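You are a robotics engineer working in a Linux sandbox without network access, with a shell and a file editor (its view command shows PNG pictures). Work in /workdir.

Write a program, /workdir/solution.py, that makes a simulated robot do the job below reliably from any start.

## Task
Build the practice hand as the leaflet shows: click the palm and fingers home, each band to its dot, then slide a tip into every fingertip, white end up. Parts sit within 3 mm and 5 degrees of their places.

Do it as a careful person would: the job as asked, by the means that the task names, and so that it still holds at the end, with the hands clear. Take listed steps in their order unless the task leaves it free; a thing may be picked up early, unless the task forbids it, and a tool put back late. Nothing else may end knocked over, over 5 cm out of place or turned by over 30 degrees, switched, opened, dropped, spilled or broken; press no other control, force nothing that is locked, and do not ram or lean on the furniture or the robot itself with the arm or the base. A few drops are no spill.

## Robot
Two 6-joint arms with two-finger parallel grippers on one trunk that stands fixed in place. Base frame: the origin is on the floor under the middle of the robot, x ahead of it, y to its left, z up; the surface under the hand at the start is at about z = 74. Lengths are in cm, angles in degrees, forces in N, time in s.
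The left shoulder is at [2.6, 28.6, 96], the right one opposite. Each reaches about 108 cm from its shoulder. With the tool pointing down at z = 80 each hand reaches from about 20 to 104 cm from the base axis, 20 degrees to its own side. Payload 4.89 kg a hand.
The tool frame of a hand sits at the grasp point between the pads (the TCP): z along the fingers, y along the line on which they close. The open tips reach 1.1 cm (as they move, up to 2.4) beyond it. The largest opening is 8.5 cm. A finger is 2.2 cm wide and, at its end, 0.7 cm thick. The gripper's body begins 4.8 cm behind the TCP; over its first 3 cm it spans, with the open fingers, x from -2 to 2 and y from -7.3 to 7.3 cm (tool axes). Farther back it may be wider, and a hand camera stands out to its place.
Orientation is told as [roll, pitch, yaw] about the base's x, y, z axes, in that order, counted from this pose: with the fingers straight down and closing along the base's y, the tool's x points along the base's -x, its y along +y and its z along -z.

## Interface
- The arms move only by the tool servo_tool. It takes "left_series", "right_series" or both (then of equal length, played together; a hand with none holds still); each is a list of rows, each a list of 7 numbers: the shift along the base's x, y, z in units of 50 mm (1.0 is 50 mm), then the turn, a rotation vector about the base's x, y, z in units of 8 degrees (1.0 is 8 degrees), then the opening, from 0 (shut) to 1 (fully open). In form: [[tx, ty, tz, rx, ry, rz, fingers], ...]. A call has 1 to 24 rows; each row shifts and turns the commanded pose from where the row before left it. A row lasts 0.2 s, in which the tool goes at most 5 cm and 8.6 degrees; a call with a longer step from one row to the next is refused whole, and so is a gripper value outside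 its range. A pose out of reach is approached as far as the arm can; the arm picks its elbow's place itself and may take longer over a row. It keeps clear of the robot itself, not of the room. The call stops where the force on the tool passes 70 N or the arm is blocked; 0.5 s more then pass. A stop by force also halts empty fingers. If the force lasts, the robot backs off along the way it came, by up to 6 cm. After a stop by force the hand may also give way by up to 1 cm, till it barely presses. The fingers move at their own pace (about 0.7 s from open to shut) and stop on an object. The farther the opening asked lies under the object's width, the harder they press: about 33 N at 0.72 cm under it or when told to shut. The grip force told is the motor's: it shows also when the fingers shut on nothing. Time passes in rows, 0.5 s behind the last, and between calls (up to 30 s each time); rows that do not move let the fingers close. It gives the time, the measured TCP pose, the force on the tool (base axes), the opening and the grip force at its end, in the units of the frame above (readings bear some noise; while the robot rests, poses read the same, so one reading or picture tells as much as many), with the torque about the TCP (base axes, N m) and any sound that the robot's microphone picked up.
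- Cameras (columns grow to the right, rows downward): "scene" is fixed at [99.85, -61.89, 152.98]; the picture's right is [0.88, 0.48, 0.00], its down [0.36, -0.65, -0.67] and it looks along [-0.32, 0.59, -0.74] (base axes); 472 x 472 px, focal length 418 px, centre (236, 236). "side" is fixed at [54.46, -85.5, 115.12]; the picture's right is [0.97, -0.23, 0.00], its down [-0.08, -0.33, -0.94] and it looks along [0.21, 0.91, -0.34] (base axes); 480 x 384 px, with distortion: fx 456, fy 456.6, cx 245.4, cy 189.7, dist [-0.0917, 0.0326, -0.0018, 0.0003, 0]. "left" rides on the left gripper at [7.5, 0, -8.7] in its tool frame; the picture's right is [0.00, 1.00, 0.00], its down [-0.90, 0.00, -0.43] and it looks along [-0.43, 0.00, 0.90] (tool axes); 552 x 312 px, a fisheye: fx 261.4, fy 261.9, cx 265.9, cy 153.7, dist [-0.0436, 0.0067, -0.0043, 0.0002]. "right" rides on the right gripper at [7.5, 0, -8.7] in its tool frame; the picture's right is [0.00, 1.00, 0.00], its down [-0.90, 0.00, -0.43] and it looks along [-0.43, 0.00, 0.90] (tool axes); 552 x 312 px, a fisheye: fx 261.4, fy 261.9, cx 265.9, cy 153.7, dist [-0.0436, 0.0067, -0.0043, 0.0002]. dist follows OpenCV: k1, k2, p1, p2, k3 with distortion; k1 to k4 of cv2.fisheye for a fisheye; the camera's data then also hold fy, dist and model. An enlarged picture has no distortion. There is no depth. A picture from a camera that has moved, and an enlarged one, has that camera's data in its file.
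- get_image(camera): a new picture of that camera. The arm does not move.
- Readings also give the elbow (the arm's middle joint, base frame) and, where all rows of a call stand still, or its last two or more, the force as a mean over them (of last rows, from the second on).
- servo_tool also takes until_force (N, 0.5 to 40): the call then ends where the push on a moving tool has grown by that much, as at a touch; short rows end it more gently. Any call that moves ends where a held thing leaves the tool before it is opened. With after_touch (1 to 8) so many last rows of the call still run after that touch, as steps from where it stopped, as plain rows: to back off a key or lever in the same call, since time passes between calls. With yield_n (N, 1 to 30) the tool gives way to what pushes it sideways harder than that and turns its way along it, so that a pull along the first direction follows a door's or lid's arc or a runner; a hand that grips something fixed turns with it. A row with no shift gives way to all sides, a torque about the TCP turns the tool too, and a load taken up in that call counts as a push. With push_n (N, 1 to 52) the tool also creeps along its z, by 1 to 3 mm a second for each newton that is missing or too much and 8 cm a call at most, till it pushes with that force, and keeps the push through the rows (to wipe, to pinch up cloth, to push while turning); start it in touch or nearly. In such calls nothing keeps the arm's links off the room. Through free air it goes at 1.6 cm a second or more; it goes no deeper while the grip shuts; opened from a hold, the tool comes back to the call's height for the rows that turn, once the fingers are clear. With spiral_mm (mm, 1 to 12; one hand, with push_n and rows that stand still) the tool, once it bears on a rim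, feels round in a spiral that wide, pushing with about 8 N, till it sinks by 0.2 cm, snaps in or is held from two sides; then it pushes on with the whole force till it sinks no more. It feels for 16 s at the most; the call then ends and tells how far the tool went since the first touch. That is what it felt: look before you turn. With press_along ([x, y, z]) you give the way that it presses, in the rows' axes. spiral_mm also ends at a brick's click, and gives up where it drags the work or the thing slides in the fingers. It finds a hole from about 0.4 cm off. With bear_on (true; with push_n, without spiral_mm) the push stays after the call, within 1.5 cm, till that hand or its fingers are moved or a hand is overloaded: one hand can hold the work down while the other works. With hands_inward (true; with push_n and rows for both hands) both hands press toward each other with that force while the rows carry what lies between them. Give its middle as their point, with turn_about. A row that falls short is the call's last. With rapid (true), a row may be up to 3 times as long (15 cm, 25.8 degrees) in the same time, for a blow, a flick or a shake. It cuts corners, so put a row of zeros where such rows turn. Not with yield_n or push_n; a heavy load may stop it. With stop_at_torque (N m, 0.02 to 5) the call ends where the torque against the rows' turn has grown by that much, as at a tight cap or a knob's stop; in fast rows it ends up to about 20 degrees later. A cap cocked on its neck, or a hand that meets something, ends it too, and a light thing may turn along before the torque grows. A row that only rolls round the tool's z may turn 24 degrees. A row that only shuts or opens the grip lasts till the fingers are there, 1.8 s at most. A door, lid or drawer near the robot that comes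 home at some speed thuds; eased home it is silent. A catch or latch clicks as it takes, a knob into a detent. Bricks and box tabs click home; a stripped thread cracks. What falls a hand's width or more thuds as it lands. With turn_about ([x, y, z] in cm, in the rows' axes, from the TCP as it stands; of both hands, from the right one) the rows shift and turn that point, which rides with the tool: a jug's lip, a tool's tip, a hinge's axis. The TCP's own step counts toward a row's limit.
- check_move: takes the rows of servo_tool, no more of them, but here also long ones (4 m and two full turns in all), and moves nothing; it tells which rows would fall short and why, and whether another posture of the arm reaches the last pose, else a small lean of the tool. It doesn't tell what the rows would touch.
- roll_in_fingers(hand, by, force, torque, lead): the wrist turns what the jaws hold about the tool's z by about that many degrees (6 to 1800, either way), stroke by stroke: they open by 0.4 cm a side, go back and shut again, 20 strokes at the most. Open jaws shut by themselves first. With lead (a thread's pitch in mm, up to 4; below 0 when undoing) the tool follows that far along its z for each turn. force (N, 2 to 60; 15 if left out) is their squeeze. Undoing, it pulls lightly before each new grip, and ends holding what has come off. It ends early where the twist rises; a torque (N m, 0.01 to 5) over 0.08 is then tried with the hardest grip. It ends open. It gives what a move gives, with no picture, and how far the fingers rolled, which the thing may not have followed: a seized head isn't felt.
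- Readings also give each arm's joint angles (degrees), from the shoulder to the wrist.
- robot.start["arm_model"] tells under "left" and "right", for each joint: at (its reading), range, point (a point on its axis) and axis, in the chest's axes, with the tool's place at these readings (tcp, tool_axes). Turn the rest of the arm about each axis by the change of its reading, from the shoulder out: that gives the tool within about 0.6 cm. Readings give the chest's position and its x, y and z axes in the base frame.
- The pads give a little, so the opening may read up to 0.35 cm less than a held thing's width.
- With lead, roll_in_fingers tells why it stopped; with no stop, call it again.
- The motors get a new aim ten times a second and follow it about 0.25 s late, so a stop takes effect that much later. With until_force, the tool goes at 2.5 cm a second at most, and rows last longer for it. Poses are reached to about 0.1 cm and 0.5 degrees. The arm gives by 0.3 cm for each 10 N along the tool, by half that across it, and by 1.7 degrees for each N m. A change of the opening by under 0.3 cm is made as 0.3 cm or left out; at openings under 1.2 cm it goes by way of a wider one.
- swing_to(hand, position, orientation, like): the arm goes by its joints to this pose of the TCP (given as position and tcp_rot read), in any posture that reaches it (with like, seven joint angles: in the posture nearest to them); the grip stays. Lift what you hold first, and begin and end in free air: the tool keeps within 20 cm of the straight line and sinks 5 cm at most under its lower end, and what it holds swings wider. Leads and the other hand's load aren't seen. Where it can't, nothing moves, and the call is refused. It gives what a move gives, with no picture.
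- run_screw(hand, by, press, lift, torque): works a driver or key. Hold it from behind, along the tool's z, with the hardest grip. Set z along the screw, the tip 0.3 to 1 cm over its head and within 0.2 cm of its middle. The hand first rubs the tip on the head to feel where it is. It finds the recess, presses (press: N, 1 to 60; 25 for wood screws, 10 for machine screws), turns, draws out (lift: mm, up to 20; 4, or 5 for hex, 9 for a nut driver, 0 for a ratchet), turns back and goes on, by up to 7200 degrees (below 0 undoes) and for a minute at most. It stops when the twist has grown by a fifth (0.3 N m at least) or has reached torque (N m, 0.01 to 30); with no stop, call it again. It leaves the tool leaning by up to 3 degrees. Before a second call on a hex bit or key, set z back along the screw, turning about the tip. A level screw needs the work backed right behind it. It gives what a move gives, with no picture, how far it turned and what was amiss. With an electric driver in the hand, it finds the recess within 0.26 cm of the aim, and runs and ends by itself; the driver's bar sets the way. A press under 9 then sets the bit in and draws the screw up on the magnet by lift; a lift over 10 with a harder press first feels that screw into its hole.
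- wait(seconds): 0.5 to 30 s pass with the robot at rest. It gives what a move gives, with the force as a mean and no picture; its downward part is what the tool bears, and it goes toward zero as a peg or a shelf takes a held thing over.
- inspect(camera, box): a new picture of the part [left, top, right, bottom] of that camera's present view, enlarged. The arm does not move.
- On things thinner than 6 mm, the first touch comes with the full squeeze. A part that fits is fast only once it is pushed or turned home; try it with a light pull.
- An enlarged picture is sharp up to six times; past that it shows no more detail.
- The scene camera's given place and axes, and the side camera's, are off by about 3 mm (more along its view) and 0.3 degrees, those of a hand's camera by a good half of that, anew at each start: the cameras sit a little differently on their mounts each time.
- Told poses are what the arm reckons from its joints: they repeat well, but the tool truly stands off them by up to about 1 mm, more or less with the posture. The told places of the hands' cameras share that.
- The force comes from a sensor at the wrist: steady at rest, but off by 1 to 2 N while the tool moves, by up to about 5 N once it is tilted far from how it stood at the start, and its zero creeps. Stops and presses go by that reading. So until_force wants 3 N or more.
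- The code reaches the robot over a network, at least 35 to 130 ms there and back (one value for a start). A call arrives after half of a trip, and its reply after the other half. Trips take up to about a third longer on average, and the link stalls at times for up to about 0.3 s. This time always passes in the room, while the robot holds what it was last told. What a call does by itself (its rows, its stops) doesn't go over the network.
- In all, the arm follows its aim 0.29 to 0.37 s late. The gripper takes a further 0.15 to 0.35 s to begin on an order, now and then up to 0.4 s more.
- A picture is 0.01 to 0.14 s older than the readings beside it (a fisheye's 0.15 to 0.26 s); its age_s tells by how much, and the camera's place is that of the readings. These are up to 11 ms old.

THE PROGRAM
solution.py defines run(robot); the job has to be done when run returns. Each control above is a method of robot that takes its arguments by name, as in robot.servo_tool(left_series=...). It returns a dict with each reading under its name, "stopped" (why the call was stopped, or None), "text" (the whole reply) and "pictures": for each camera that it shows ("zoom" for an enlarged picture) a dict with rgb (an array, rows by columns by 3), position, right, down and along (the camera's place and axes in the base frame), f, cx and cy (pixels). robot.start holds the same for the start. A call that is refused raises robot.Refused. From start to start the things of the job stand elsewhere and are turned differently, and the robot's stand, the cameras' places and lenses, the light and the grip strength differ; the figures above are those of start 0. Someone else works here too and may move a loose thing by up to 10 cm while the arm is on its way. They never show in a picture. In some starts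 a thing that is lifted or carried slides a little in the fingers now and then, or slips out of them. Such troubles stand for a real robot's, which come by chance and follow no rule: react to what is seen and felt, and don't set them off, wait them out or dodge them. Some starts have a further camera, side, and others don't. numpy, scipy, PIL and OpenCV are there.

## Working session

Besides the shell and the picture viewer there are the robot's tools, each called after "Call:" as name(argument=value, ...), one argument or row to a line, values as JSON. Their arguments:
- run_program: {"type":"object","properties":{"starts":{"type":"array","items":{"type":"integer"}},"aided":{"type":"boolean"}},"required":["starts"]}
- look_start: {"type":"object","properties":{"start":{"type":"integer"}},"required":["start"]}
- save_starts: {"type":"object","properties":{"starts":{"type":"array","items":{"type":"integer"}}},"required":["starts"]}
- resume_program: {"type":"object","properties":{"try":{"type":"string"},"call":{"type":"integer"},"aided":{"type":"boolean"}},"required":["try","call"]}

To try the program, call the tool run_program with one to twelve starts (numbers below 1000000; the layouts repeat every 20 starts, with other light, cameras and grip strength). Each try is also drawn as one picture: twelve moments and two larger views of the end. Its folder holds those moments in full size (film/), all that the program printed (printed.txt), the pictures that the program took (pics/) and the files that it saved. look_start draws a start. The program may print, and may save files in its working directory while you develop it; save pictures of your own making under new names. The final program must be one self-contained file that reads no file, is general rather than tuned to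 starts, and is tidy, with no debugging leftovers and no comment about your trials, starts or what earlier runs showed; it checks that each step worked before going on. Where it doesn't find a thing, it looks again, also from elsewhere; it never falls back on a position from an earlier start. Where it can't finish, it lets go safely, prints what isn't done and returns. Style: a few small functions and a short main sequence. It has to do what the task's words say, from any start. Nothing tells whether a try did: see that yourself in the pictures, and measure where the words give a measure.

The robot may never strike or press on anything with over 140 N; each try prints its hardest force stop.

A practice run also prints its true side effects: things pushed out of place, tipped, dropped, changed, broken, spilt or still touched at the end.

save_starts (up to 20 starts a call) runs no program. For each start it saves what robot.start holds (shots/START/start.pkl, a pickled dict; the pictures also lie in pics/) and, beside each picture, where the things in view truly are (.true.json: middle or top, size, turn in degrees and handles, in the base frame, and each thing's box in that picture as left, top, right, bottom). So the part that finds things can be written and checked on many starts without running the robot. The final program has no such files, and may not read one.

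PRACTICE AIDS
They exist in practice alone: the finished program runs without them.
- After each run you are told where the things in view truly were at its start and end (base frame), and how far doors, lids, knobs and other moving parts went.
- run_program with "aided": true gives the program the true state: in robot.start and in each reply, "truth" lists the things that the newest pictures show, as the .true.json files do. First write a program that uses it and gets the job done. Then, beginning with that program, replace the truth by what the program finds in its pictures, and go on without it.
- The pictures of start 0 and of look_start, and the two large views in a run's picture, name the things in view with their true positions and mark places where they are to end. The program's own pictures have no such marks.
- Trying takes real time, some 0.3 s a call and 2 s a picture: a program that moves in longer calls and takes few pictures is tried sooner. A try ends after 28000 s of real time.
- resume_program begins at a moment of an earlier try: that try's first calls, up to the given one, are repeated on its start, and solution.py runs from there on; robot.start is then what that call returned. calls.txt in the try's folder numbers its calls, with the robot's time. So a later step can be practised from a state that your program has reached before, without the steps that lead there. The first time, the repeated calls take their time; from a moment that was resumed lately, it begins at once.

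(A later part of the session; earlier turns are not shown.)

```bash
cd /workdir/dev; cat p3_arm.py p4_bench.py p5_look.py
```

```text
# ---------------------------------------------------------------- arms

JOINT_LIMITS = np.array([[-100, 100], [-60, 100], [14, 160], [-60, 265], [22, 158], [-172, 172]])
WIDEST, TABLE = 8.5, 74.0  # the jaws' largest opening, the table's height


class Trouble(Exception):
    """A step did not work."""


def pad_reach(opening):
    """How far the pads reach beyond the TCP."""
    return 2.33 - 1.25 * (max(opening - 0.6, 0) / 7.9) ** 2.2


def hand_boxes(opening, shut_to=None):
    """The gripper as boxes (low corner, high corner) in the tool frame, with what its pads sweep as they shut."""
    shut_to = opening if shut_to is None else shut_to
    side, end, far = opening / 2, pad_reach(opening), pad_reach(shut_to)
    finger = np.array([[[-1.1, shut_to / 2, end - 3.75], [1.1, side + 0.7, far]],
                       [[-0.75, side + 0.7, end - 3.75], [0.75, side + 1.35, far - 0.6]],
                       [[-1.4, shut_to / 2 + 0.1, end - 5.3], [1.4, side + 3.1, far - 3.75]],
                       [[-1.85, side, end - 7], [1.85, min(side + 4.3, 7.3), far - 5.3]]])
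    body = [[[-2, -4.1, -9.6], [2, 4.1, -4.8]], [[-1.85, -7.3, -9.6], [1.85, 7.3, end - 7]], [[-3.8, -3.8, -28], [3.8, 3.8, -9.6]],
            [[-5.2, -1.6, -12.3], [9.3, 1.6, -7.9]]]
    return np.r_[finger, np.sort(finger * [1, -1, 1], axis=1), body]


def box_points(boxes, steps=2):
    """A lattice of points through each box."""
    lattice = np.array(list(itertools.product(np.linspace(0, 1, steps), repeat=3)))
    return boxes[:, :1] + lattice * (boxes[:, 1:] - boxes[:, :1])


def box_gap(boxes, T, points):
    """How far the nearest of the points is from boxes at pose T (below 0: inside), 5 at the most."""
    local = apply(inverse(T), points)
    local = local[((local > boxes.min((0, 1)) - 5) & (local < boxes.max((0, 1)) + 5)).all(1)].T
    outside = np.maximum(boxes[:, 0, :, None] - local, local - boxes[:, 1, :, None]).max(1)
    return float(outside.min(initial=5))


class Arm:
    def __init__(self, robot, side):
        self.robot, self.side = robot, side
        self.outward = 1 if side == "left" else -1
        model = robot.start["arm_model"][side]
        self.turning = [i for i, axis in enumerate(model["axis"]) if any(axis)]
        self.chest = pose(np.array(robot.start["chest axes"]).T, robot.start["chest position"])
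        self.home, self.pivots, self.axes = (np.array(model[k])[self.turning] for k in ("at", "point", "axis"))
        self.home_tool = pose(np.array(model["tool_axes"]).T, model["tcp"])
        self.parking = shift(45, 42 * self.outward, TABLE + 29) @ DOWN
        self.bias = np.zeros(3)  # brings this arm's readings in line with the other's
        self.lens_error, self.cast = np.eye(4), np.ones(3)
        self.holds, self.in_hand, self.width = None, None, 0.0  # a part's name, its pose in the tool frame, its width there
        self.heard = ""
        self.note(robot.start)
        self.grip = self.opening
        self.lens = robot.start["pictures"][side]
        self.mount = inverse(self.tool) @ camera_pose(self.lens)

    def note(self, reply):
        rpy = Rotation.from_euler("xyz", reply[self.side + "_tcp_rot"], degrees=True)
        self.tool = pose(rpy.as_matrix(), reply[self.side + "_position"] + self.bias) @ DOWN
        self.joints = np.array(reply[self.side + "_joint angles"])[self.turning]
        self.opening = reply[self.side + "_opening"]
        self.force = np.array(reply[self.side + "_ft_force"])
        self.heard += reply.get("text", "").partition("heard:")[2]
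        self.reply = reply

    def chain(self, joints):
        """The tool's pose and each joint's place and axis at these joint angles."""
        T, places, axes = self.chest, [], []
        for change, pivot, axis in zip(np.radians(joints - self.home), self.pivots, self.axes):
            places.append(apply(T, pivot))
            axes.append(T[:3, :3] @ axis)
            R = cv2.Rodrigues(axis * change)[0]
            T = T @ pose(R, pivot - R @ pivot)
        return T @ self.home_tool, np.array(places), np.array(axes)

    def spine(self, joints):
        """Points along the forearm and the wrist."""
        T, places, _ = self.chain(joints)
        corners = [*places[2:5], apply(T, [0, 0, -24.2]), places[5]]
        return np.concatenate([np.linspace(a, b, int(size(b - a) / 3) + 2) for a, b in zip(corners, corners[1:])])

    def posture(self, target):
        """Joint angles that give the target pose well within the joints' limits, or None."""
        joints = self.home.copy()
        for _ in range(50):
            T, places, axes = self.chain(joints)
            step, spin = gap(T, target)
            if size(step) < 0.02 and size(spin) < 0.05:
                joints[5] = (joints[5] + 180) % 360 - 180
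                return joints if ((joints > JOINT_LIMITS[:, 0]) & (joints < JOINT_LIMITS[:, 1])).all() else None
            J = np.c_[np.radians(np.cross(axes, T[:3, 3] - places)), axes].T
            change = np.linalg.solve(J.T @ J + 1e-4 * np.eye(6), J.T @ np.r_[step, spin])
            joints[5] += change[5] / max(1, abs(change[5]) / 90)
            joints[:5] += change[:5] / max(1, abs(change[:5]).max() / 20)
        return None

    def line(self, start, target, pace):
        """Poses on the straight way between two poses; a wide turn goes the way that the joints allow."""
        step, spin = gap(start, target)
        ends = [self.posture(T) for T in (start, target)] if size(spin) > 30 else [None]
        by_joints = all(joints is not None for joints in ends)
        sweep = 1.3 * max(size(spin), abs(ends[1] - ends[0]).max()) if by_joints else size(spin)
        way = []
        for part in np.linspace(0, 1, int(np.ceil(max(size(step) / pace, sweep / (2 * pace)))) + 1)[1:-1]:
            way.append(nudge(start, part * step, part * spin))
            if by_joints:
                way[-1][:3, :3] = self.chain(ends[0] + part * (ends[1] - ends[0]))[0][:3, :3]
        return way + [target]

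    def row(self, step=(0, 0, 0), spin=(0, 0, 0)):
        return [*(np.array(step) / 5).tolist(), *(np.array(spin) / 8).tolist(), float(np.clip(self.grip / WIDEST, 0, 1))]

    def call(self, control, **arguments):
        try:
            return getattr(self.robot, control)(**arguments)
        except self.robot.Refused as refusal:
            raise Trouble(f"the robot refused: {refusal}") from refusal

    def play(self, rows, **options):
        """Run rows; tells why they were stopped, or None."""
        for i in range(0, len(rows), 24):
            self.note(self.call("servo_tool", **{self.side + "_series": rows[i:i + 24]}, **options))
            if self.reply["stopped"]:
                break
        return self.reply["stopped"]

    def follow(self, way, **options):
        """Go through these poses; a short last row lets the tool land exactly."""
        way = [self.tool, *way]
        step, spin = gap(way[-1], way[-2])
        last = 1 / max(size(step) / 0.4, size(spin) / 1.5, 1)
        way[-1:-1] = [nudge(way[-1], last * step, last * spin)] if last < 0.6 else []
        return self.play([self.row(*gap(a, b)) for a, b in zip(way, way[1:])], **options)

    def move(self, target, pace=4.0, **options):
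        return self.follow(self.line(self.tool, target, pace), **options)

        self.grip = opening
        self.play([self.row()] * 2)

    def rest(self):
        self.note(self.call("wait", seconds=0.5))

    def is_empty(self):
        return self.opening < min(self.width / 2, 0.5)

    def boxes(self):
        """The gripper and what it holds."""
        if not self.holds:
            return hand_boxes(self.opening)
        corners = apply(self.in_hand, shape_of(self.holds).corners)
        return np.r_[hand_boxes(self.opening), [[corners.min(0), corners.max(0)]]]

    def load(self):
        """The shape of the held part; the rubber ones give in the grip."""
        shape, tool = shape_of(self.holds), inverse(self.in_hand)
        x, y, z = apply(self.in_hand, shape.skin).T
        between = y[(abs(x) < 1.1) & (abs(z - pad_reach(self.opening) + 1.9) < 1.9)]
        if self.holds not in RUBBER or len(between) < 5:
            return shape
        return shape.squashed(tool[:3, 3], tool[:3, 1], np.clip((self.opening + 0.05) / np.ptp(between), 0.5, 1))

    def picture(self, point, width):
        """An enlarged picture of about this width round a point."""
        centre = apply(inverse(self.tool @ self.mount), [point])
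        u, v = fisheye_pixels(self.lens, centre)[0]
        half = max(22, np.arctan(width / 2 / size(centre)) * self.lens["f"])
        rows, columns = self.lens["rgb"].shape[:2]
        box = np.clip([u - half, v - half, u + half, v + half], 0, [columns, rows] * 2).astype(int)
        if min(box[2:] - box[:2]) < 16:
            raise Trouble("the place to look at is out of the camera's view")
        return self.call("inspect", camera=self.side, box=box.tolist())["pictures"]["zoom"]

    def viewpoint(self, point, bearing, lean, distance):
        """The tool pose whose camera sees the point along a bearing, leaning from straight down."""
        T = turn(Z, bearing) @ turn(Y, 14 - lean) @ DOWN
        return pose(T[:3, :3], point - distance * sight(bearing, lean) - T[:3, :3] @ self.mount[:3, 3])


def sight(bearing, lean):
    return -(turn(Z, bearing) @ turn(Y, -lean))[:3, 2]


# ---------------------------------------------------------------- the bench: what stands where, and moving among it

BERTH = 2.5  # how far a travelling hand stays from things
WALL_SIDE, WALL_BACK, TABLE_FRONT = 59.5, 55.5, -23.0  # from the stand
LEAFLET = np.mgrid[18:30:2, -26:26:2, 0:28:2].reshape(3, -1).T  # the space that it may take up, from the stand


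class Bench:
    def __init__(self, robot):
        self.left, self.right = Arm(robot, "left"), Arm(robot, "right")
        self.places = {}  # the poses of the things that are known and not in a hand
        self.built = {}  # the parts that are in place, each with the name of what it sits on

    @property
    def centre(self):
        return self.places["stand"][:3, 3]

    def other(self, arm):
        return self.right if arm is self.left else self.left

    def obstacles(self, arm=None, but=()):
        """Points on all known things; for an arm, also on the other hand."""
        points = [apply(T, shape_of(name).skin) for name, T in self.places.items() if name not in but]
        points.append(LEAFLET + self.centre if "stand" in self.places else np.zeros((0, 3)))
        if arm:
            points.append(apply(self.other(arm).tool, box_points(self.other(arm).boxes(), 7).reshape(-1, 3)))
        return np.concatenate(points)

    def room(self, boxes, T, points):
        """How far boxes at pose T stay from the points, the table and the walls."""
        corners = apply(T, box_points(boxes)).reshape(-1, 3)
        walls = (self.centre[:2] + [WALL_BACK, WALL_SIDE] - corners[:, :2]).min() if "stand" in self.places else 5
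        return min(box_gap(boxes, T, points), corners[:, 2].min() - TABLE, walls)

    def reaches(self, arm, T):
        """Whether an arm can take a pose with its wrist off the wall, the table and the things."""
        joints = arm.posture(T)
        if joints is None:
            return False
        wrist = arm.chain(joints)[1][3:5]
        if wrist[:, 2].min() < TABLE + 12 or "stand" in self.places and wrist[:, 1].max() > self.centre[1] + WALL_SIDE - 6.2:
            return False
        return wrist[:, 2].min() > TABLE + 35 or np.linalg.norm(self.obstacles()[::5, None] - wrist, axis=2).min(initial=99) > 9

    def apart(self, arm, T, other_tool=None):
        """Whether an arm at a pose stays clear of the other arm."""
        other = self.other(arm)
        own, joints = arm.posture(T), other.joints if other_tool is None else other.posture(other_tool)
        return np.linalg.norm(arm.spine(own)[:, None] - other.spine(joints), axis=2).min() > 18

    def route(self, arm, target, pace):
        """The legs of a way to a pose: up, across and down, as high as the things in between ask. Where the arm cannot
        reach so high, the way begins or ends nearer to the robot."""
        boxes, points = arm.boxes(), self.obstacles(arm)
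        out, into = (min(0.5, self.room(boxes, T, points)) for T in (arm.tool, target))
        wanted, needed = np.array([out, out, BERTH, into, into]), np.minimum([out, out, min(out, into), into, into], 0.3)
        best = -np.inf, None
        for backs, rise in itertools.product(itertools.product((0, 8), repeat=2), range(0, 36, 3)):
            height = min(arm.tool[2, 3], target[2, 3]) + rise
            first, last = ([T, shift(-back, 0, 0) @ T, shift(-back, 0, max(0, height - T[2, 3])) @ T]
                           for T, back in zip((arm.tool, target), backs))
            if all(np.allclose(T, stops[0]) or self.reaches(arm, T) for stops in (first, last) for T in stops[1:]):
                stops = first + last[::-1]
                legs = [[] if np.allclose(a, b) else arm.line(a, b, pace / 2) for a, b in zip(stops, stops[1:])]
                rooms = np.array([min((self.room(boxes, T, points) for T in leg), default=BERTH) for leg in legs])
                if (rooms > needed - 0.15).all() and (rooms - wanted).min() > best[0] + 0.1:
                    best = (rooms - wanted).min(), legs
            if best[0] > -0.15:
                break
        if best[1] is None:
            raise Trouble(f"the {arm.side} hand has no free way")
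        return best[1]

    def go(self, arm, target, pace=4.0):
        way = [T for leg in self.route(arm, target, pace) if leg for T in [*leg[1:-1:2], leg[-1], leg[-1]]][:-1]
        stopped = way and arm.follow(way)
        step, spin = gap(arm.tool, target)
        if stopped or size(step) > 1 or size(spin) > 4:
            raise Trouble(f"the {arm.side} hand did not get to its place ({stopped or 'it fell short'})")

    def park(self, arm):
        """Take a hand off to its own side; with a part in it, it stays over the table."""
        place = shift(self.centre + [-8, 20 * arm.outward, 24]) @ DOWN if arm.holds else arm.parking
        if size(gap(arm.tool, place)[0]) > 3:
            self.go(arm, place)

    def view(self, arm, point, width):
        """A picture from where a hand is."""
        picture = arm.picture(point, width)
        blinds = [corners for a in (self.left, self.right) for corners in apply(a.tool, box_points(hand_boxes(a.opening)[:9]))
                  if size(corners.mean(0) - picture["position"]) < size(point - picture["position"]) + 2]
        return View(picture, shift(arm.bias) @ camera_pose(picture) @ arm.lens_error, arm.cast, blinds)

    def aim(self, arm, point, distance, wish, others=(), used=()):
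        """Let a hand's camera see a point from the nearest new direction (bearing, lean) to a wish that it can take."""
        directions = [d for d in itertools.product(range(-150, 151, 15), (8, 14, 25, 35, 45, 55, 65))
                      if all(angle(sight(*d), sight(*old)) > 12 for old in used)]
        directions.sort(key=lambda d: angle(sight(*d), sight(*wish)) + 0.2 * abs(d[0] - wish[0]))
        points = self.obstacles(arm)
        for hiding, direction in itertools.product((others, ()), directions[:70]):
            T = arm.viewpoint(point, *direction, distance)
            if (visible(point + np.outer([-0.6, 0, 0.6], Y), T @ arm.mount, hiding).all() and self.reaches(arm, T)
                    and self.apart(arm, T) and self.room(arm.boxes(), T, points) > 2):
                self.go(arm, T)
                arm.rest()
                return direction
        return None

    def look(self, arm, point, width, distance, wishes, others=()):
        """A picture for each wished direction that a hand can come near to."""
        views, used = [], []
        for wish in wishes:
            direction = self.aim(arm, point, distance, wish, others, used)
            if direction:
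                views.append(self.view(arm, point, width))
                used.append(direction)
        if not views:
            raise Trouble(f"the {arm.side} hand cannot look there")
        return views


# ---------------------------------------------------------------- finding things

UPRIGHT, FACE_UP, FACE_DOWN = np.eye(4), turn(Y, 90), turn(Y, -90)
TIPS = [f"tip {n}" for n in range(1, 6)]
PARTS = ["palm", "cuff", *FINGERS, *TIPS]
RACKS = {"left": (-5.48, 2.4), "right": (0.05, 1.0)}  # x and z of the seats on each board


def recognise(shape, starts, views, others=(), twists=(0,), spread=(1.0, 15.0), coarse=COARSE):
    """The best fit from several first guesses, each also twisted about its own axis; gives the pose and its merit."""
    results = []
    for T in starts:
        T = fit(shape, T, views, coarse, spread, by_colour=True)[0]
        results += [fit(shape, T @ turn(Z, twist), views, FINE, spread) for twist in twists]
    if not results:
        return None, 0.0
    T = max(results, key=lambda r: r[1] * colour_match(shape, r[0], views)[0])[0]
    T, share = fit(shape, T, views, FINE[2:], spread, others)
    return T, share * min(1.0, colour_shares(shape, T, views, others).min() / 0.25)


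def around(point, radius):
    return point[0] - radius, point[0] + radius, point[1] - radius, point[1] + radius


def within(area, T):
    return area[0] < T[0, 3] < area[1] and area[2] < T[1, 3] < area[3]


def twists_of(name):
    """The turns about its own axis that leave a part's outline much the same."""
    return range(0, 360, 30) if name in FINGERS else (0, 180) if name == "cuff" else (0,)


def nearby(bench, name, T):
    """The known things that may hide a part at pose T."""
    return [(shape_of(n), place) for n, place in bench.places.items()
            if n != name and size(apply(place, shape_of(n).middle) - T[:3, 3]) < shape_of(n).radius + 10]


def search(bench, name, views, area):
    """Where in an area the views show a loose part, in a rack or lying about; gives the pose and its merit."""
    shape, found = shape_of(name), [(None, 0.0)]
    side = "right" if name in TIPS else "left"
    if side + " board" in bench.places and name not in ("cuff", "palm"):
        slots = [bench.places[side + " board"] @ shift(RACKS[side][0], y, RACKS[side][1]) for y in range(-10, 11, 5)]
        taken = [T[:3, 3] for n, T in bench.places.items() if n != name and n in (*FINGERS, *TIPS)]
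        slots = [T for T in slots if within(area, T) and all(size(T[:3, 3] - place) > 1 for place in taken)]
        for T in sorted(slots, key=lambda T: -colour_match(shape, T, views, nearby(bench, name, T))[0])[:2]:
            found.append(recognise(shape, [T], views, nearby(bench, name, T), spread=(0.15, 2.0), coarse=()))
    if max(merit for _, merit in found) < 0.5:
        tilts = [UPRIGHT, FACE_UP, FACE_DOWN] if name in ("cuff", "palm") else [FACE_UP]
        starts = guesses(shape, [resting(shape, tilt, TABLE + 0.4) for tilt in tilts], views, area, 2 if name in FINGERS else 8)
        if starts:
            found.append(recognise(shape, starts, views, nearby(bench, name, starts[0]), twists_of(name)))
    return max(found, key=lambda f: f[1])


def find_stand(bench):
    """Find the stand, and by it how each hand's camera sits on its mount."""
    shape, flat = SHAPES["stand"], (1, 1, 0.1, 0.2, 0.2, 10)
    bench.park(bench.right)
    for spot in [(68, 5), (68, -15), (68, 25), (50, 5)]:
        wide = bench.look(bench.left, np.r_[spot, TABLE], 62, 46, [(0, 14)])
        starts = guesses(shape, [shift(0, 0, TABLE)], wide, around(spot, 28), 6, yaws=range(0, 360, 45))
        T, merit = recognise(shape, starts, wide, spread=flat)
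        if merit > 0.4:
            break
    else:
        raise Trouble("the stand is not to be seen")
    bench.places["stand"] = T
    for arm in (bench.left, bench.right):
        bench.park(bench.other(arm))
        wishes = [(0, 14), (-75 * arm.outward, 14), (75 * arm.outward, 14), (-45 * arm.outward, 45)]
        views = bench.look(arm, bench.centre + 3 * Z, 13, 25, wishes)
        T, _ = recognise(shape, [bench.places["stand"]], views, twists=range(0, 360, 15), spread=flat)
        told = views[0].pose
        T, share = fit(shape, T, views, (0.5, 0.35) + FINE, flat, calibrate=True)
        if share < 0.5:
            raise Trouble("the stand does not look as it should")
        arm.lens_error = arm.lens_error @ inverse(told) @ views[0].pose
        if arm is bench.left:
            bench.places["stand"] = T
        else:
            arm.bias += bench.centre - T[:3, 3]
            arm.rest()


def survey(bench, side, wanted, again=0):
    """Look over the left (1), middle (0) or right (-1) of the table; note anew the wanted parts and those known there."""
    arm, spot = bench.right if side < 0 else bench.left, bench.centre + [-3 if side else -6, 30 * side, 1]
    bench.park(bench.other(arm))
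    views = bench.look(arm, spot, 50, 42, [(-30 * arm.outward, 8 + 20 * again), (60 * arm.outward, 25 - 10 * again), (20 * again, 42)])
    arm.cast = np.median([colour_cast(view.image) for view in views], 0)
    for view in views:
        view.cast = arm.cast
    if side:
        shape = SHAPES[arm.side + " board"]
        starts = guesses(shape, [shift(0, 0, TABLE)], views, around(spot, 16), 4, yaws=range(-48, 49, 6), step=1)
        T, merit = recognise(shape, starts, views, spread=(3, 3, 0.1, 0.2, 0.2, 10), coarse=(4, 3, 2, 1.5, 1, 0.6))
        if merit > 0.35:
            bench.places[arm.side + " board"] = T
            views += [bench.view(arm, apply(T, [RACKS[arm.side][0], y, 4]), 16) for y in (-6, 6)]
    area = np.clip(around(spot, 27), *(np.repeat(bench.centre[:2] + limit, 2) for limit in ([TABLE_FRONT, -WALL_SIDE], [21, WALL_SIDE])))
    known = [n for n in PARTS if n in bench.places and n not in bench.built and within(around(spot, 20), bench.places[n])]
    for name in {*known, *wanted}:
        bench.places.pop(name, None)
    for name in [n for n in PARTS if n in known or n in wanted]:
        T, merit = search(bench, name, views, area)
        if merit > 0.4:
            bench.places[name] = T


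def examine(bench, name):
    """Look closely where a part was seen; gives the views if it is there, and notes its exact pose."""
    shape, T = shape_of(name), bench.places[name]
    middle = apply(T, shape.middle)
    arm = bench.left if middle[1] > bench.centre[1] - 8 else bench.right
    bench.park(bench.other(arm))
    front = heading(T[:3, 0])
    racked = angle(T[:3, 2], Z) < 20 and name not in ("cuff", "palm")
    wishes = ([(front, 45), (front + 70 * arm.outward, 25)] if racked
              else [(-40 * arm.outward, 35), (100 * arm.outward, 35), (20 * arm.outward, 8)])
    views = bench.look(arm, middle, 2 * shape.radius + 2, 27, wishes, nearby(bench, name, T))
    T, merit = recognise(shape, [T], views, nearby(bench, name, T), (0,) if racked else twists_of(name), (0.3, 4.0), ())
    if merit < 0.62:
        T, merit = search(bench, name, views, around(middle, 4))
    if merit < 0.55:
        del bench.places[name]
        return None
    bench.places[name] = T
    return views


def find(bench, name):
    """Make sure where a loose part is; gives close views of it."""
    first = -1 if name in TIPS else 1
    for again, side in [(None, None), *itertools.product((0, 1), (first, 0, -first))]:
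        if side is not None:
            survey(bench, side, [name], again)
        views = name in bench.places and examine(bench, name)
        if views:
            return views
    raise Trouble("it is not to be seen")


def follow_stand(bench, arm):
    """See whether the stand has been moved, and move along all that is built on it."""
    shape, old = SHAPES["stand"], bench.places["stand"]
    views = bench.look(arm, bench.centre + Z, 36, 40, [(-20 * arm.outward, 35), (-70 * arm.outward, 35)])
    starts = guesses(shape, [pose(old[:3, :3], TABLE * Z)], views, around(bench.centre, 13), 1, yaws=(0,))
    for start in (old, *starts):
        built = [(shape_of(name), start @ inverse(old) @ bench.places[name]) for name in bench.built]
        T, merit = recognise(shape, [start], views, built, range(-30, 31, 10), (1, 1, 0.02, 0.02, 0.02, 10))
        if merit > 0.45:
            for name in ("stand", *bench.built):
                bench.places[name] = T @ inverse(old) @ bench.places[name]
            return
    raise Trouble("the stand is not to be seen")
```

```bash
cd /workdir/dev; cat p6_grip.py
```

```text
# ---------------------------------------------------------------- grips

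Grip = collections.namedtuple("Grip", "tool width opening cost builds")  # tool: its pose in the part's frame
STANDOFF, AHEAD = 5.0, 6.0  # how far from a part an open hand looks at it, and how far before its place a part is looked at


def grip_family(frames, width, depths, builds, cost=0.0, tilts=(0,), slides=(0,), margins=(1.4, 0.7)):
    """Grips round frames (z the way in, y the way that the jaws close, the origin between the pads), each both ways round."""
    for (frame, extra), depth, tilt, slide, margin, flip in itertools.product(frames, depths, tilts, slides, margins, (0, 180)):
        tool = frame @ turn(Y, tilt) @ shift(slide, 0, depth - pad_reach(width)) @ turn(Z, flip)
        penalty = cost + extra + 0.25 * abs(depths[0] - depth) + 0.004 * abs(tilt) + 0.1 * abs(slide) + 0.1 * (margins[0] - margin)
        yield Grip(tool, width, min(WIDEST, width + margin), penalty, builds)


@functools.cache
def grips_of(name):
    """The grips that fit on a part. Those from above, by its front and back, can build it in."""
    def above(z, y=0.0):
        return shift(0, y, z) @ turn(Z, 90) @ DOWN

    def beside(z, roll):
        return shift(0, 0, z) @ turn(Z, roll) @ turn(Y, 90)

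    if name == "cuff":
        options = dict(depths=(0.75, 0.4, 0.1), builds=True, tilts=(0, 20, -20))
        grips = [*grip_family([(above(1.1), 0)], 4.6, slides=(0, 0.5, -0.5), **options),
                 *grip_family([(above(1.1) @ turn(Z, 90), 0.2)], 6.0, **options),
                 *grip_family([(beside(1.1, roll) @ turn(Z, 90), 0) for roll in range(0, 360, 90)], 2.2, (-0.5,), False)]
    elif name == "palm":
        wrist = [(beside(z, side + roll), 0.008 * abs(roll) + 0.5 * (0.1 - z)) for side in (0, 180) for roll in range(-30, 31, 10) for z in (0.1, -0.2)]
        grips = [*grip_family([(above(7.6, y), 0.1 * abs(y - 0.3)) for y in (0.3, -1.2, 1.8)], 2.9, (1.0,), True, tilts=(0, 20, -20), margins=(1.7, 1.0)),
                 *grip_family(wrist, 5.25, (1.0, 0.6, 0.3), False, tilts=(0, 20, -20), margins=(1.2, 0.6))]
    elif name in FINGERS:
        _, length, radius = FINGERS[name]
        rolls = range(0, 360, 10)
        grips = [*grip_family([(above(length - BED_LENGTH), 0)], 1.94 * radius, (1.7, 1.2), True, tilts=(0, 12, -12), slides=(0, 0.3, -0.3)),
                 *grip_family([(beside(z, roll), 0.05 * (z - 1.2)) for roll in rolls for z in (1.2, 0.42 * length)], 2.04 * radius,
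                              (0.7, 0.45, 0.25), False, tilts=(0, 25, -25)),
                 *grip_family([(shift(0, 0, -0.7) @ turn(Z, 90), 0.2)], PEG_KEY[2], (0.45,), False, margins=(1.4,))]
        if length + 1.4 < WIDEST - 1:
            grips += grip_family([(beside(length / 2 - 0.7, roll) @ turn(Z, 90), 0) for roll in rolls], length + 1.37, (0.65,), False,
                                 slides=(0, 0.4, -0.4, 0.7, -0.7), margins=(1.4,))
    else:
        grips = [*grip_family([(above(4.0), 0)], 0.17, (1.1, 0.8), True, tilts=(0, 10, -10, 20, -20), slides=(0, 0.35, -0.35), margins=(1.15,)),
                 *grip_family([(beside(1.0, side), 0) for side in (0, 180)], 1.1, (0.7, 0.3), False, margins=(1.2,))]
    skin = shape_of(name).skin
    return [g for g in grips if box_gap(hand_boxes(g.opening), g.tool, skin) > 0.12 and box_gap(hand_boxes(g.width), g.tool, skin) > -0.16]


def goal_of(bench, name):
    """Where a part belongs, the name of what it goes onto, and how deep it goes."""
    if name in ("cuff", "palm"):
        base, offset, depth = ("stand", (0, 0, 1.6), 4.6) if name == "cuff" else ("stand", (0, 0, 3.8), 2.4)
    elif name in FINGERS:
        base, offset, depth = "palm", SOCKETS[name], 1.4
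    else:
        base = bench.built.get(name) or next(finger for finger in TIP_ORDER if finger not in bench.built.values())
        offset, depth = (NAIL_BED - SLOT_WIDTH / 2, 0, FINGERS[base][1] - BED_LENGTH - SLOT_DEPTH), SLOT_DEPTH
    return bench.places[base] @ shift(offset), base, depth


def mouth_of(bench, name):
    """A point just over the place where a part begins to go in."""
    goal, _, depth = goal_of(bench, name)
    return apply(goal, [0, 0, 0.6 + (0 if name in FINGERS else depth)])


def build_merit(bench, arm, name, tool, width, points):
    """How well a hand can set a part in its place when it holds it so (tool: its pose in the part's frame); 0 if not at all."""
    goal, _, depth = goal_of(bench, name)
    low, high, front = (goal @ shift(x, 0, z) @ tool for x, z in [(0, 0), (0, depth + 0.6), (-AHEAD, depth + 1.5)])
    room = min(bench.room(hand_boxes(min(WIDEST, width + 1.1), width), T, points) for T in (low, high))
    if room < 0.1 or angle(tool[:3, 2], -Z) > 45 or not all(bench.reaches(arm, T) for T in (low, shift(0, 0, STANDOFF + 1) @ low, front)):
        return 0.0
    return min(room, 0.5) + 0.3 * visible(mouth_of(bench, name)[None], high @ arm.mount, nearby(bench, name, goal))[0]


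def hands_apart(one, other):
    """How far two hands on the same part stay from each other; below 0 if the arms cannot bring them together so."""
    if not 60 < angle(one.tool[:3, 2], other.tool[:3, 2]) < 140:
        return -1.0
    points = apply(one.tool, box_points(hand_boxes(one.opening, one.width), 5).reshape(-1, 3))
    return box_gap(hand_boxes(other.opening, other.width), other.tool, points)


def ranked_grips(bench, arm, name, rooms):
    """An arm's grips on a part, given the room round each, with their merits: over 2 if the arm can build the part in
    with it, about 1 if the other hand can take over for that. The best come first."""
    grips, points = grips_of(name), bench.obstacles(but=[name])
    takeovers = [g for g in grips if g.builds and build_merit(bench, bench.other(arm), name, g.tool, g.width, points)]
    ranked, passable = [], 0
    for merit, g in sorted(((min(room, 0.5) - g.cost, g) for g, room in zip(grips, rooms) if room > 0.1), key=lambda r: -r[0]):
        building = g.builds and build_merit(bench, arm, name, g.tool, g.width, points)
        if building:
            merit += 2 + building
        elif passable < 30 and any(hands_apart(g, other) > 0.3 for other in takeovers):
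            merit, passable = merit + 0.8, passable + 1
        ranked.append((merit, g))
    return sorted(ranked, key=lambda r: -r[0])


def best_pick(bench, name):
    """The merit, arm and grip of the best way to pick a part up."""
    T, points = bench.places[name], bench.obstacles(but=[name])
    points = points[np.linalg.norm(points - T[:3, 3], axis=1) < 32]
    raised = shift(0, 0, 0.5 * (name in TIPS and angle(T[:3, 2], Z) > 60)) @ T
    rooms = [min(bench.room(hand_boxes(g.opening, g.width), raised @ g.tool @ shift(0, 0, -back), points) for back in (0, 2.5))
             if angle((T @ g.tool)[:3, 2], -Z) < 50 else -1 for g in grips_of(name)]
    choices = [(-9, None, None)]
    for arm in (bench.left, bench.right):
        crossing = max(0, arm.outward * (bench.centre[1] - T[1, 3]))
        usable = ((merit, g) for merit, g in ranked_grips(bench, arm, name, rooms)[:200]
                  if all(bench.reaches(arm, T @ g.tool @ shift(0, 0, -back)) for back in (0, STANDOFF))
                  and bench.apart(arm, T @ g.tool, bench.other(arm).parking))
        for merit, g in itertools.islice(usable, 12):
            strain = 0.003 * angle((T @ g.tool)[:3, 2], -Z) + 0.0005 * abs(arm.posture(T @ g.tool)[5]) + 0.02 * crossing
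            choices.append((merit - strain, arm, g))
    return max(choices, key=lambda c: c[0])
```

```bash
cd /workdir/dev; cat p7_build.py
```

```text
# ---------------------------------------------------------------- picking up and handing over


def creep(arm, target, force, step=0.3):
    """Go straight to a pose in short rows; tells whether the hand met something on the way."""
    return bool(arm.move(target, step, until_force=force))


def part_view(bench, arm, name, T):
    shape = shape_of(name)
    return bench.view(arm, apply(T, shape.middle), 2 * shape.radius + 2)


def sideways(shape, T, view, others):
    """How far across a view's line of sight a thing at about pose T really stands, and the merit of that."""
    line = unit(apply(T, shape.middle) - view.pose[:3, 3])
    steps = np.mgrid[-0.3:0.31:0.06, -0.3:0.31:0.06].reshape(2, -1).T @ view.pose[:3, :2].T
    scores = colour_match(shape, T, [view], others, steps) - 0.2 * np.linalg.norm(steps, axis=1)
    starts = [T, shift(steps[scores.argmax()]) @ T, fit(shape, T, [view], (0.4, 0.3), (0.1, 0.01), others)[0]]
    seen, merit = recognise(shape, starts, [view], others, spread=(0.1, 0.01), coarse=())
    step = gap(T, seen)[0]
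    return step - (step @ line) * line, merit


def flat_in_jaws(arm, view):
    """The pose in the hand of a plate that is held by its faces: midway between the dark pads in the hand's own view."""
    lattice = np.mgrid[1.1:1.2, -0.9:0.9:0.005, 0.5:2.1:0.2].T[:, :, 0]
    pixels = view.project(apply(arm.tool, lattice)).astype(np.float32)
    slope = np.gradient(cv2.remap(cv2.GaussianBlur(view.image, (0, 0), 1), pixels, None, cv2.INTER_CUBIC).mean((0, 2)))
    apart = round((arm.opening + 0.26) / 0.005)
    y = lattice[0, (np.minimum(slope[:-apart], 0) * np.maximum(slope[apart:], 0)).argmin() + apart // 2, 1]
    normal, up = np.sign(arm.in_hand[1, 0]) * Y, unit(arm.in_hand[:3, 2] * [1, 0, 1])
    return pose(np.array([normal, np.cross(up, normal), up]).T, [arm.in_hand[0, 3], y, arm.in_hand[2, 3]])


def settle(arm, views, others):
    """Note how the held part sits in the jaws, where it may have slid and swung; the hand's own view comes first."""
    shape, spread, twists = arm.load(), (0.2, 0.2, 0.2, 2.0, 2.0, 5.0), (0, -7, 7) if arm.holds in FINGERS else (0,)
    if arm.width < 0.5:
        arm.in_hand, views, spread = flat_in_jaws(arm, views[0]), views[1:], (0.003, 0.2, 0.2, 2.0, 0.02, 0.02)
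    slides, tries = np.mgrid[-1.2:1.21:0.12, 0:1, -1.2:1.7:0.12].reshape(3, -1).T, []
    for swing in range(-60, 61, 3):
        T, shifts = arm.tool @ shift(1.5 * Z) @ turn(Y, swing) @ shift(-1.5 * Z) @ arm.in_hand, slides @ arm.tool[:3, :3].T
        scores = np.mean([edge_match(shape, T, view, others, shifts) for view in views], 0)
        scores = scores * colour_match(shape, T, views, others, shifts) ** 0.5 - 0.04 * np.linalg.norm(slides, axis=1)
        tries.append((scores.max() - 0.0007 * abs(swing), shift(shifts[scores.argmax()]) @ T))
    starts = [T for _, T in sorted(tries, key=lambda t: -t[0])[:3]]
    T, merit = recognise(shape, [arm.tool @ arm.in_hand], views, others, twists, spread, coarse=())
    slid, slid_merit = recognise(shape, starts, views, others, twists, spread, coarse=())
    if max(merit, slid_merit) < 0.4:
        raise Trouble("it does not sit in the jaws as it should")
    arm.in_hand = inverse(arm.tool) @ (slid if slid_merit > merit + 0.015 else T)


def check_hold(bench, arm):
    """Make sure that a hand still holds its part and, unless its camera sees that edge-on, how."""
    arm.rest()
    if arm.is_empty():
        raise Trouble("it has slipped out")
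    if arm.width > 0.5:
        T = arm.tool @ arm.in_hand
        view, others = part_view(bench, arm, arm.holds, T), nearby(bench, arm.holds, T)
        step, merit = sideways(arm.load(), T, view, others)
        if merit < 0.35 or size(step) > 0.4:
            settle(arm, [view], others)


def take(bench, arm, name, grip, T):
    """Bring a hand to a part at about pose T, look once more, and shut the jaws on it."""
    arm.set_grip(grip.opening)
    bench.go(arm, T @ grip.tool @ shift(0, 0, -STANDOFF))
    arm.rest()
    giver, shape, view = bench.other(arm), shape_of(name), part_view(bench, arm, name, T)
    if giver.holds:
        settle(giver, [part_view(bench, giver, name, T), view], nearby(bench, name, T))
        shape, T = giver.load(), giver.tool @ giver.in_hand
    step, merit = sideways(shape, T, view, nearby(bench, name, T))
    if merit < 0.4 and not giver.holds:
        raise Trouble("it is no longer where it was")
    T = shift(step * (merit > 0.3)) @ T
    target = T @ grip.tool
    arm.move(target @ shift(0, 0, 1.5 - STANDOFF), 1.0)
    creep(arm, target, 5)
    arrived = size(gap(arm.tool, target)[0]) < 0.45
    if arrived:
        arm.set_grip(0)
    if not arrived or not grip.width / 2 < arm.opening < grip.width + 0.5:
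        arm.set_grip(grip.opening)
        arm.move(target @ shift(0, 0, -STANDOFF), 1.0)
        raise Trouble("the jaws missed it" if arrived else "something is in the way of the jaws")
    arm.holds, arm.in_hand, arm.width = name, inverse(arm.tool) @ T, grip.width


def let_go(arm, back=STANDOFF):
    arm.set_grip(min(WIDEST, arm.width + 1.1))
    arm.holds = None
    arm.move(arm.tool @ shift(0, 0, -back), 1.0)


def pick(bench, name):
    """Find a part and lift it; gives the arm that holds it."""
    find(bench, name)
    _, arm, grip = best_pick(bench, name)
    if arm is None:
        raise Trouble("no grip fits on it")
    bench.park(bench.other(arm))
    take(bench, arm, name, grip, bench.places[name])
    del bench.places[name]
    arm.move(shift(0, 0, 4) @ arm.tool, 0.7)
    check_hold(bench, arm)
    return arm


def meeting(bench, giver, grip):
    """A pose of the held part at which the other hand can take it with a grip, or None."""
    taker, held = bench.other(giver), inverse(giver.in_hand)
    one, two = held[:3, 2], grip.tool[:3, 2]
    across, up = giver.outward * unit(two - one), -unit(one + two)
    level = pose(np.array([np.cross(across, up), across, up]), 0) @ shift(-(held[:3, 3] + grip.tool[:3, 3]) / 2)
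    points = bench.obstacles()
    for yaw, pitch, height in sorted(itertools.product((0, 25, -25), (0, -20), (9, 13, 18, 24)), key=lambda c: abs(c[0]) + abs(c[1]) + c[2]):
        T = shift(bench.centre[0] - 14, bench.centre[1] / 2, TABLE + height) @ turn(Z, yaw) @ turn(Y, pitch) @ level
        hands = [(giver, giver.boxes(), T @ held),
                 *((taker, hand_boxes(grip.opening), T @ grip.tool @ shift(0, 0, -back)) for back in (0, STANDOFF))]
        if (all(bench.room(boxes, tool, points) > BERTH and bench.reaches(arm, tool) for arm, boxes, tool in hands)
                and bench.apart(giver, T @ held, T @ grip.tool)):
            return T
    return None


def hand_over(bench, giver):
    """Let the other hand take the part with a more useful grip; gives that arm."""
    taker, name = bench.other(giver), giver.holds
    held = Grip(inverse(giver.in_hand), giver.opening, min(WIDEST, giver.width + 1.1), 0.0, False)
    for _, grip in ranked_grips(bench, taker, name, [hands_apart(held, g) - 0.1 for g in grips_of(name)])[:60]:
        T = meeting(bench, giver, grip)
        if T is not None:
            break
    else:
        raise Trouble("the other hand cannot take it")
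    bench.park(taker)
    bench.go(giver, T @ held.tool)
    check_hold(bench, giver)
    take(bench, taker, name, grip, giver.tool @ giver.in_hand)
    let_go(giver, STANDOFF + 2)
    check_hold(bench, taker)
    return taker


def put_down(bench, arm):
    """Lay the held part on a free spot before the stand."""
    points, boxes = bench.obstacles(arm), arm.boxes()
    poses = [shift(bench.centre + [x, y, 4]) @ turn(Z, yaw) @ DOWN
             for x in (-13, -10) for y in (0, 6, -6, 12, -12) for yaw in (0, 90, -90)]
    poses = [T for T in (shift(0, 0, boxes[:, 1, 2].max()) @ T for T in poses) if bench.reaches(arm, T)]
    if poses:
        bench.go(arm, max(poses, key=lambda T: min(bench.room(boxes, shift(-3 * Z) @ T, points), box_gap(boxes, shift(-3 * Z) @ T, points))))
    creep(arm, shift(0, 0, TABLE + 2.4 - arm.tool[2, 3]) @ arm.tool, 4, 0.2)
    let_go(arm)


# ---------------------------------------------------------------- building in


def joint_views(bench, arm, name, shape, T, point, width):
    """This hand's and the other's picture of a part at about pose T, each set right by what takes the part."""
    base = goal_of(bench, name)[1]
    views = [bench.view(a, point, width) for a in (arm, bench.other(arm))]
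    others, merits = nearby(bench, base, bench.places[base]) + [(shape, T)], []
    for view in views:
        step, merit = sideways(shape_of(base), bench.places[base], view, others)
        view.pose = shift(-step * (merit > 0.4)) @ view.pose
        merits.append(merit)
    if max(merits) < 0.45:
        raise Trouble(f"the {base} is not where it was")
    return views


def measure(bench, arm, point, width):
    """See with both hands' cameras how the held part stands to its place."""
    arm.rest()
    if arm.is_empty():
        raise Trouble("it has slipped out")
    T = arm.tool @ arm.in_hand
    settle(arm, joint_views(bench, arm, arm.holds, arm.load(), T, point, width), nearby(bench, arm.holds, T))


def push(arm, force, **options):
    arm.play([arm.row()] * 8, push_n=force, press_along=[0, 0, -1], **options)


def sink(arm, level, force):
    """Push the held part on down, past whatever catches lightly; tells whether the hand gets to a level."""
    while True:
        before = arm.tool[2, 3]
        push(arm, force)
        left = arm.tool[2, 3] - level
        if left < 0.35 or before - arm.tool[2, 3] < 0.15:
            return left < 0.35


def can_build(bench, arm):
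    return build_merit(bench, arm, arm.holds, inverse(arm.in_hand), arm.width, bench.obstacles()) > 0


def is_home(T, goal):
    return size(gap(T, goal)[0]) < 0.22 and angle(T[:3, 2], goal[:3, 2]) < 4


def insert(bench, arm, attempt):
    """Bring the held part before its place, line it up and push it in."""
    name, observer, arm.heard = arm.holds, bench.other(arm), ""
    (goal, base, depth), mouth = goal_of(bench, name), mouth_of(bench, name)
    width = 14 if base == "stand" else 9 if base == "palm" else 7

    def tool_at(ahead, height):
        return goal @ shift(-ahead, 0, height) @ inverse(arm.in_hand)

    bench.park(observer)
    bench.go(arm, tool_at(AHEAD, depth + 1.5))
    if not bench.aim(observer, mouth, 34, (-(45, 25, 65)[attempt % 3] * observer.outward, 65), nearby(bench, name, goal)):
        raise Trouble("the other hand cannot watch")
    measure(bench, arm, mouth + goal[:3, :3] @ [-AHEAD / 2, 0, 2], width + 8)
    if not can_build(bench, arm):
        raise Trouble("it has slid too far in the jaws")
    arm.move(tool_at(AHEAD, depth + 1.2), 0.5)
    bed = 0.15 * (name in TIPS)  # a tip comes down just off the nail bed and then slides along it
    blocked = creep(arm, tool_at(bed, depth + 0.7), 4)
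    for lean in () if blocked else (0.3, 0.6, 0.9):
        measure(bench, arm, mouth, width)
        over, home = tool_at(-lean * bed, depth + 0.25), tool_at(-0.2 * bed, 0)
        arm.follow(arm.line(arm.tool, over, 0.1) + arm.line(over, home, 0.15), until_force=4)
        if sink(arm, home[2, 3], 10 if name in RUBBER else 5):
            return
        arm.move(shift(0, 0, max(0.4, gap(arm.tool, tool_at(0, depth + 0.7))[0][2])) @ arm.tool, 0.4)
        arm.move(shift(-bed * goal[:3, 0]) @ arm.tool)
    arm.move(shift(0.5 * Z - AHEAD * goal[:3, 0]) @ arm.tool, 0.7)
    raise Trouble("it does not go in")


def click_home(bench, arm):
    """Push a rubber part that sits in its place till it snaps: in the grip, and failing that from above."""
    name, goal = arm.holds, goal_of(bench, arm.holds)[0]
    for force in (24, 30):
        if "snap" not in arm.heard:
            push(arm, force)
    top = apply(goal, shape_of(name).corners)[:, 2].max()
    upright = shift(*goal[:2, 3], top + pad_reach(0)) @ turn(Z, heading(arm.tool[:3, 1]) - 90) @ DOWN
    let_go(arm)
    if "snap" not in arm.heard:
        bench.go(arm, shift(0, 0, 2) @ upright)
        arm.set_grip(0)
        creep(arm, shift(0, 0, -0.3) @ upright, 4, 0.15)
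        push(arm, 38)
        arm.move(shift(0, 0, 4) @ upright, 1.0)


def check_built(bench, name, arm):
    """Look at a part that has been let go in its place; if it is not home, note it as loose."""
    shape, goal, mouth = shape_of(name), goal_of(bench, name)[0], mouth_of(bench, name)
    others = nearby(bench, name, goal)
    for wish in (None, 10, 70):
        if wish:
            bench.aim(bench.other(arm), mouth, 34, (wish * arm.outward, 65), others)
        arm.rest()
        views = joint_views(bench, arm, name, shape, goal, mouth + Z, 14 if name in ("cuff", "palm") else 9)
        T, merit = recognise(shape, [goal @ shift(0, 0, z) for z in (0, 0.4, 0.8)], views, others, spread=(0.2, 2.0), coarse=())
        if merit > 0.45 and is_home(T, goal) or "snap" in arm.heard:
            bench.places[name], bench.built[name] = goal, goal_of(bench, name)[1]
            return
    if merit > 0.45:
        bench.places[name] = T
    raise Trouble("it has not stayed in its place")


# ---------------------------------------------------------------- the job


def recover(bench, regrip):
    """After a mishap: see what the hands still hold and where the stand is. With regrip, a held part is put down."""
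    for arm in (bench.left, bench.right):
        if arm.holds:
            arm.rest()
            if arm.is_empty():
                arm.holds = None
            elif regrip:
                put_down(bench, arm)
    free, busy = (bench.right, bench.left) if bench.left.holds else (bench.left, bench.right)
    bench.park(free)
    bench.park(busy)
    follow_stand(bench, free)


def next_tip(bench):
    """The tip to take next: one that needs no handing over, and of those the farthest to the right."""
    loose = [name for name in TIPS if name not in bench.built]
    known = sorted((name for name in loose if name in bench.places), key=lambda name: bench.places[name][1, 3])
    return next((name for name in known if best_pick(bench, name)[0] > 1.5), (known or loose)[0])


def fetch(bench, name):
    """Get a part into a hand that can build it in; gives that arm."""
    arm = next((arm for arm in (bench.left, bench.right) if arm.holds), None) or pick(bench, name)
    for _ in range(4):
        if can_build(bench, arm):
            return arm
        arm = hand_over(bench, arm)
    raise Trouble("no hand gets a good grip on it")


def install(bench, name):
    """Put a part in its place, starting afresh after each mishap."""
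    for attempt in range(9):
        try:
            if attempt:
                recover(bench, regrip=attempt % 3 == 0 and name not in TIPS)
            arm = fetch(bench, name)
            insert(bench, arm, attempt)
            if name in RUBBER:
                click_home(bench, arm)
            else:
                let_go(arm)
            return check_built(bench, name, arm)
        except Trouble as trouble:
            print(f"{name}: {trouble}")
    raise Trouble(f"the {name} could not be put in")


def stand_clear(bench):
    """Let go of what a hand may still hold, and take both hands away."""
    for arm in sorted((bench.left, bench.right), key=lambda arm: bool(arm.holds)):
        try:
            if arm.holds:
                put_down(bench, arm)
            bench.park(arm)
        except Trouble as trouble:
            print(trouble)


def run(robot):
    bench = Bench(robot)
    try:
        find_stand(bench)
        survey(bench, 1, ["palm", "cuff", *FINGERS])
        survey(bench, -1, TIPS)
        for name in ("cuff", "palm", *FINGERS):
            install(bench, name)
        for _ in TIPS:
            install(bench, next_tip(bench))
    except Trouble as trouble:
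        print(f"{trouble}; not done:", ", ".join(name for name in PARTS if name not in bench.built))
    stand_clear(bench)
```

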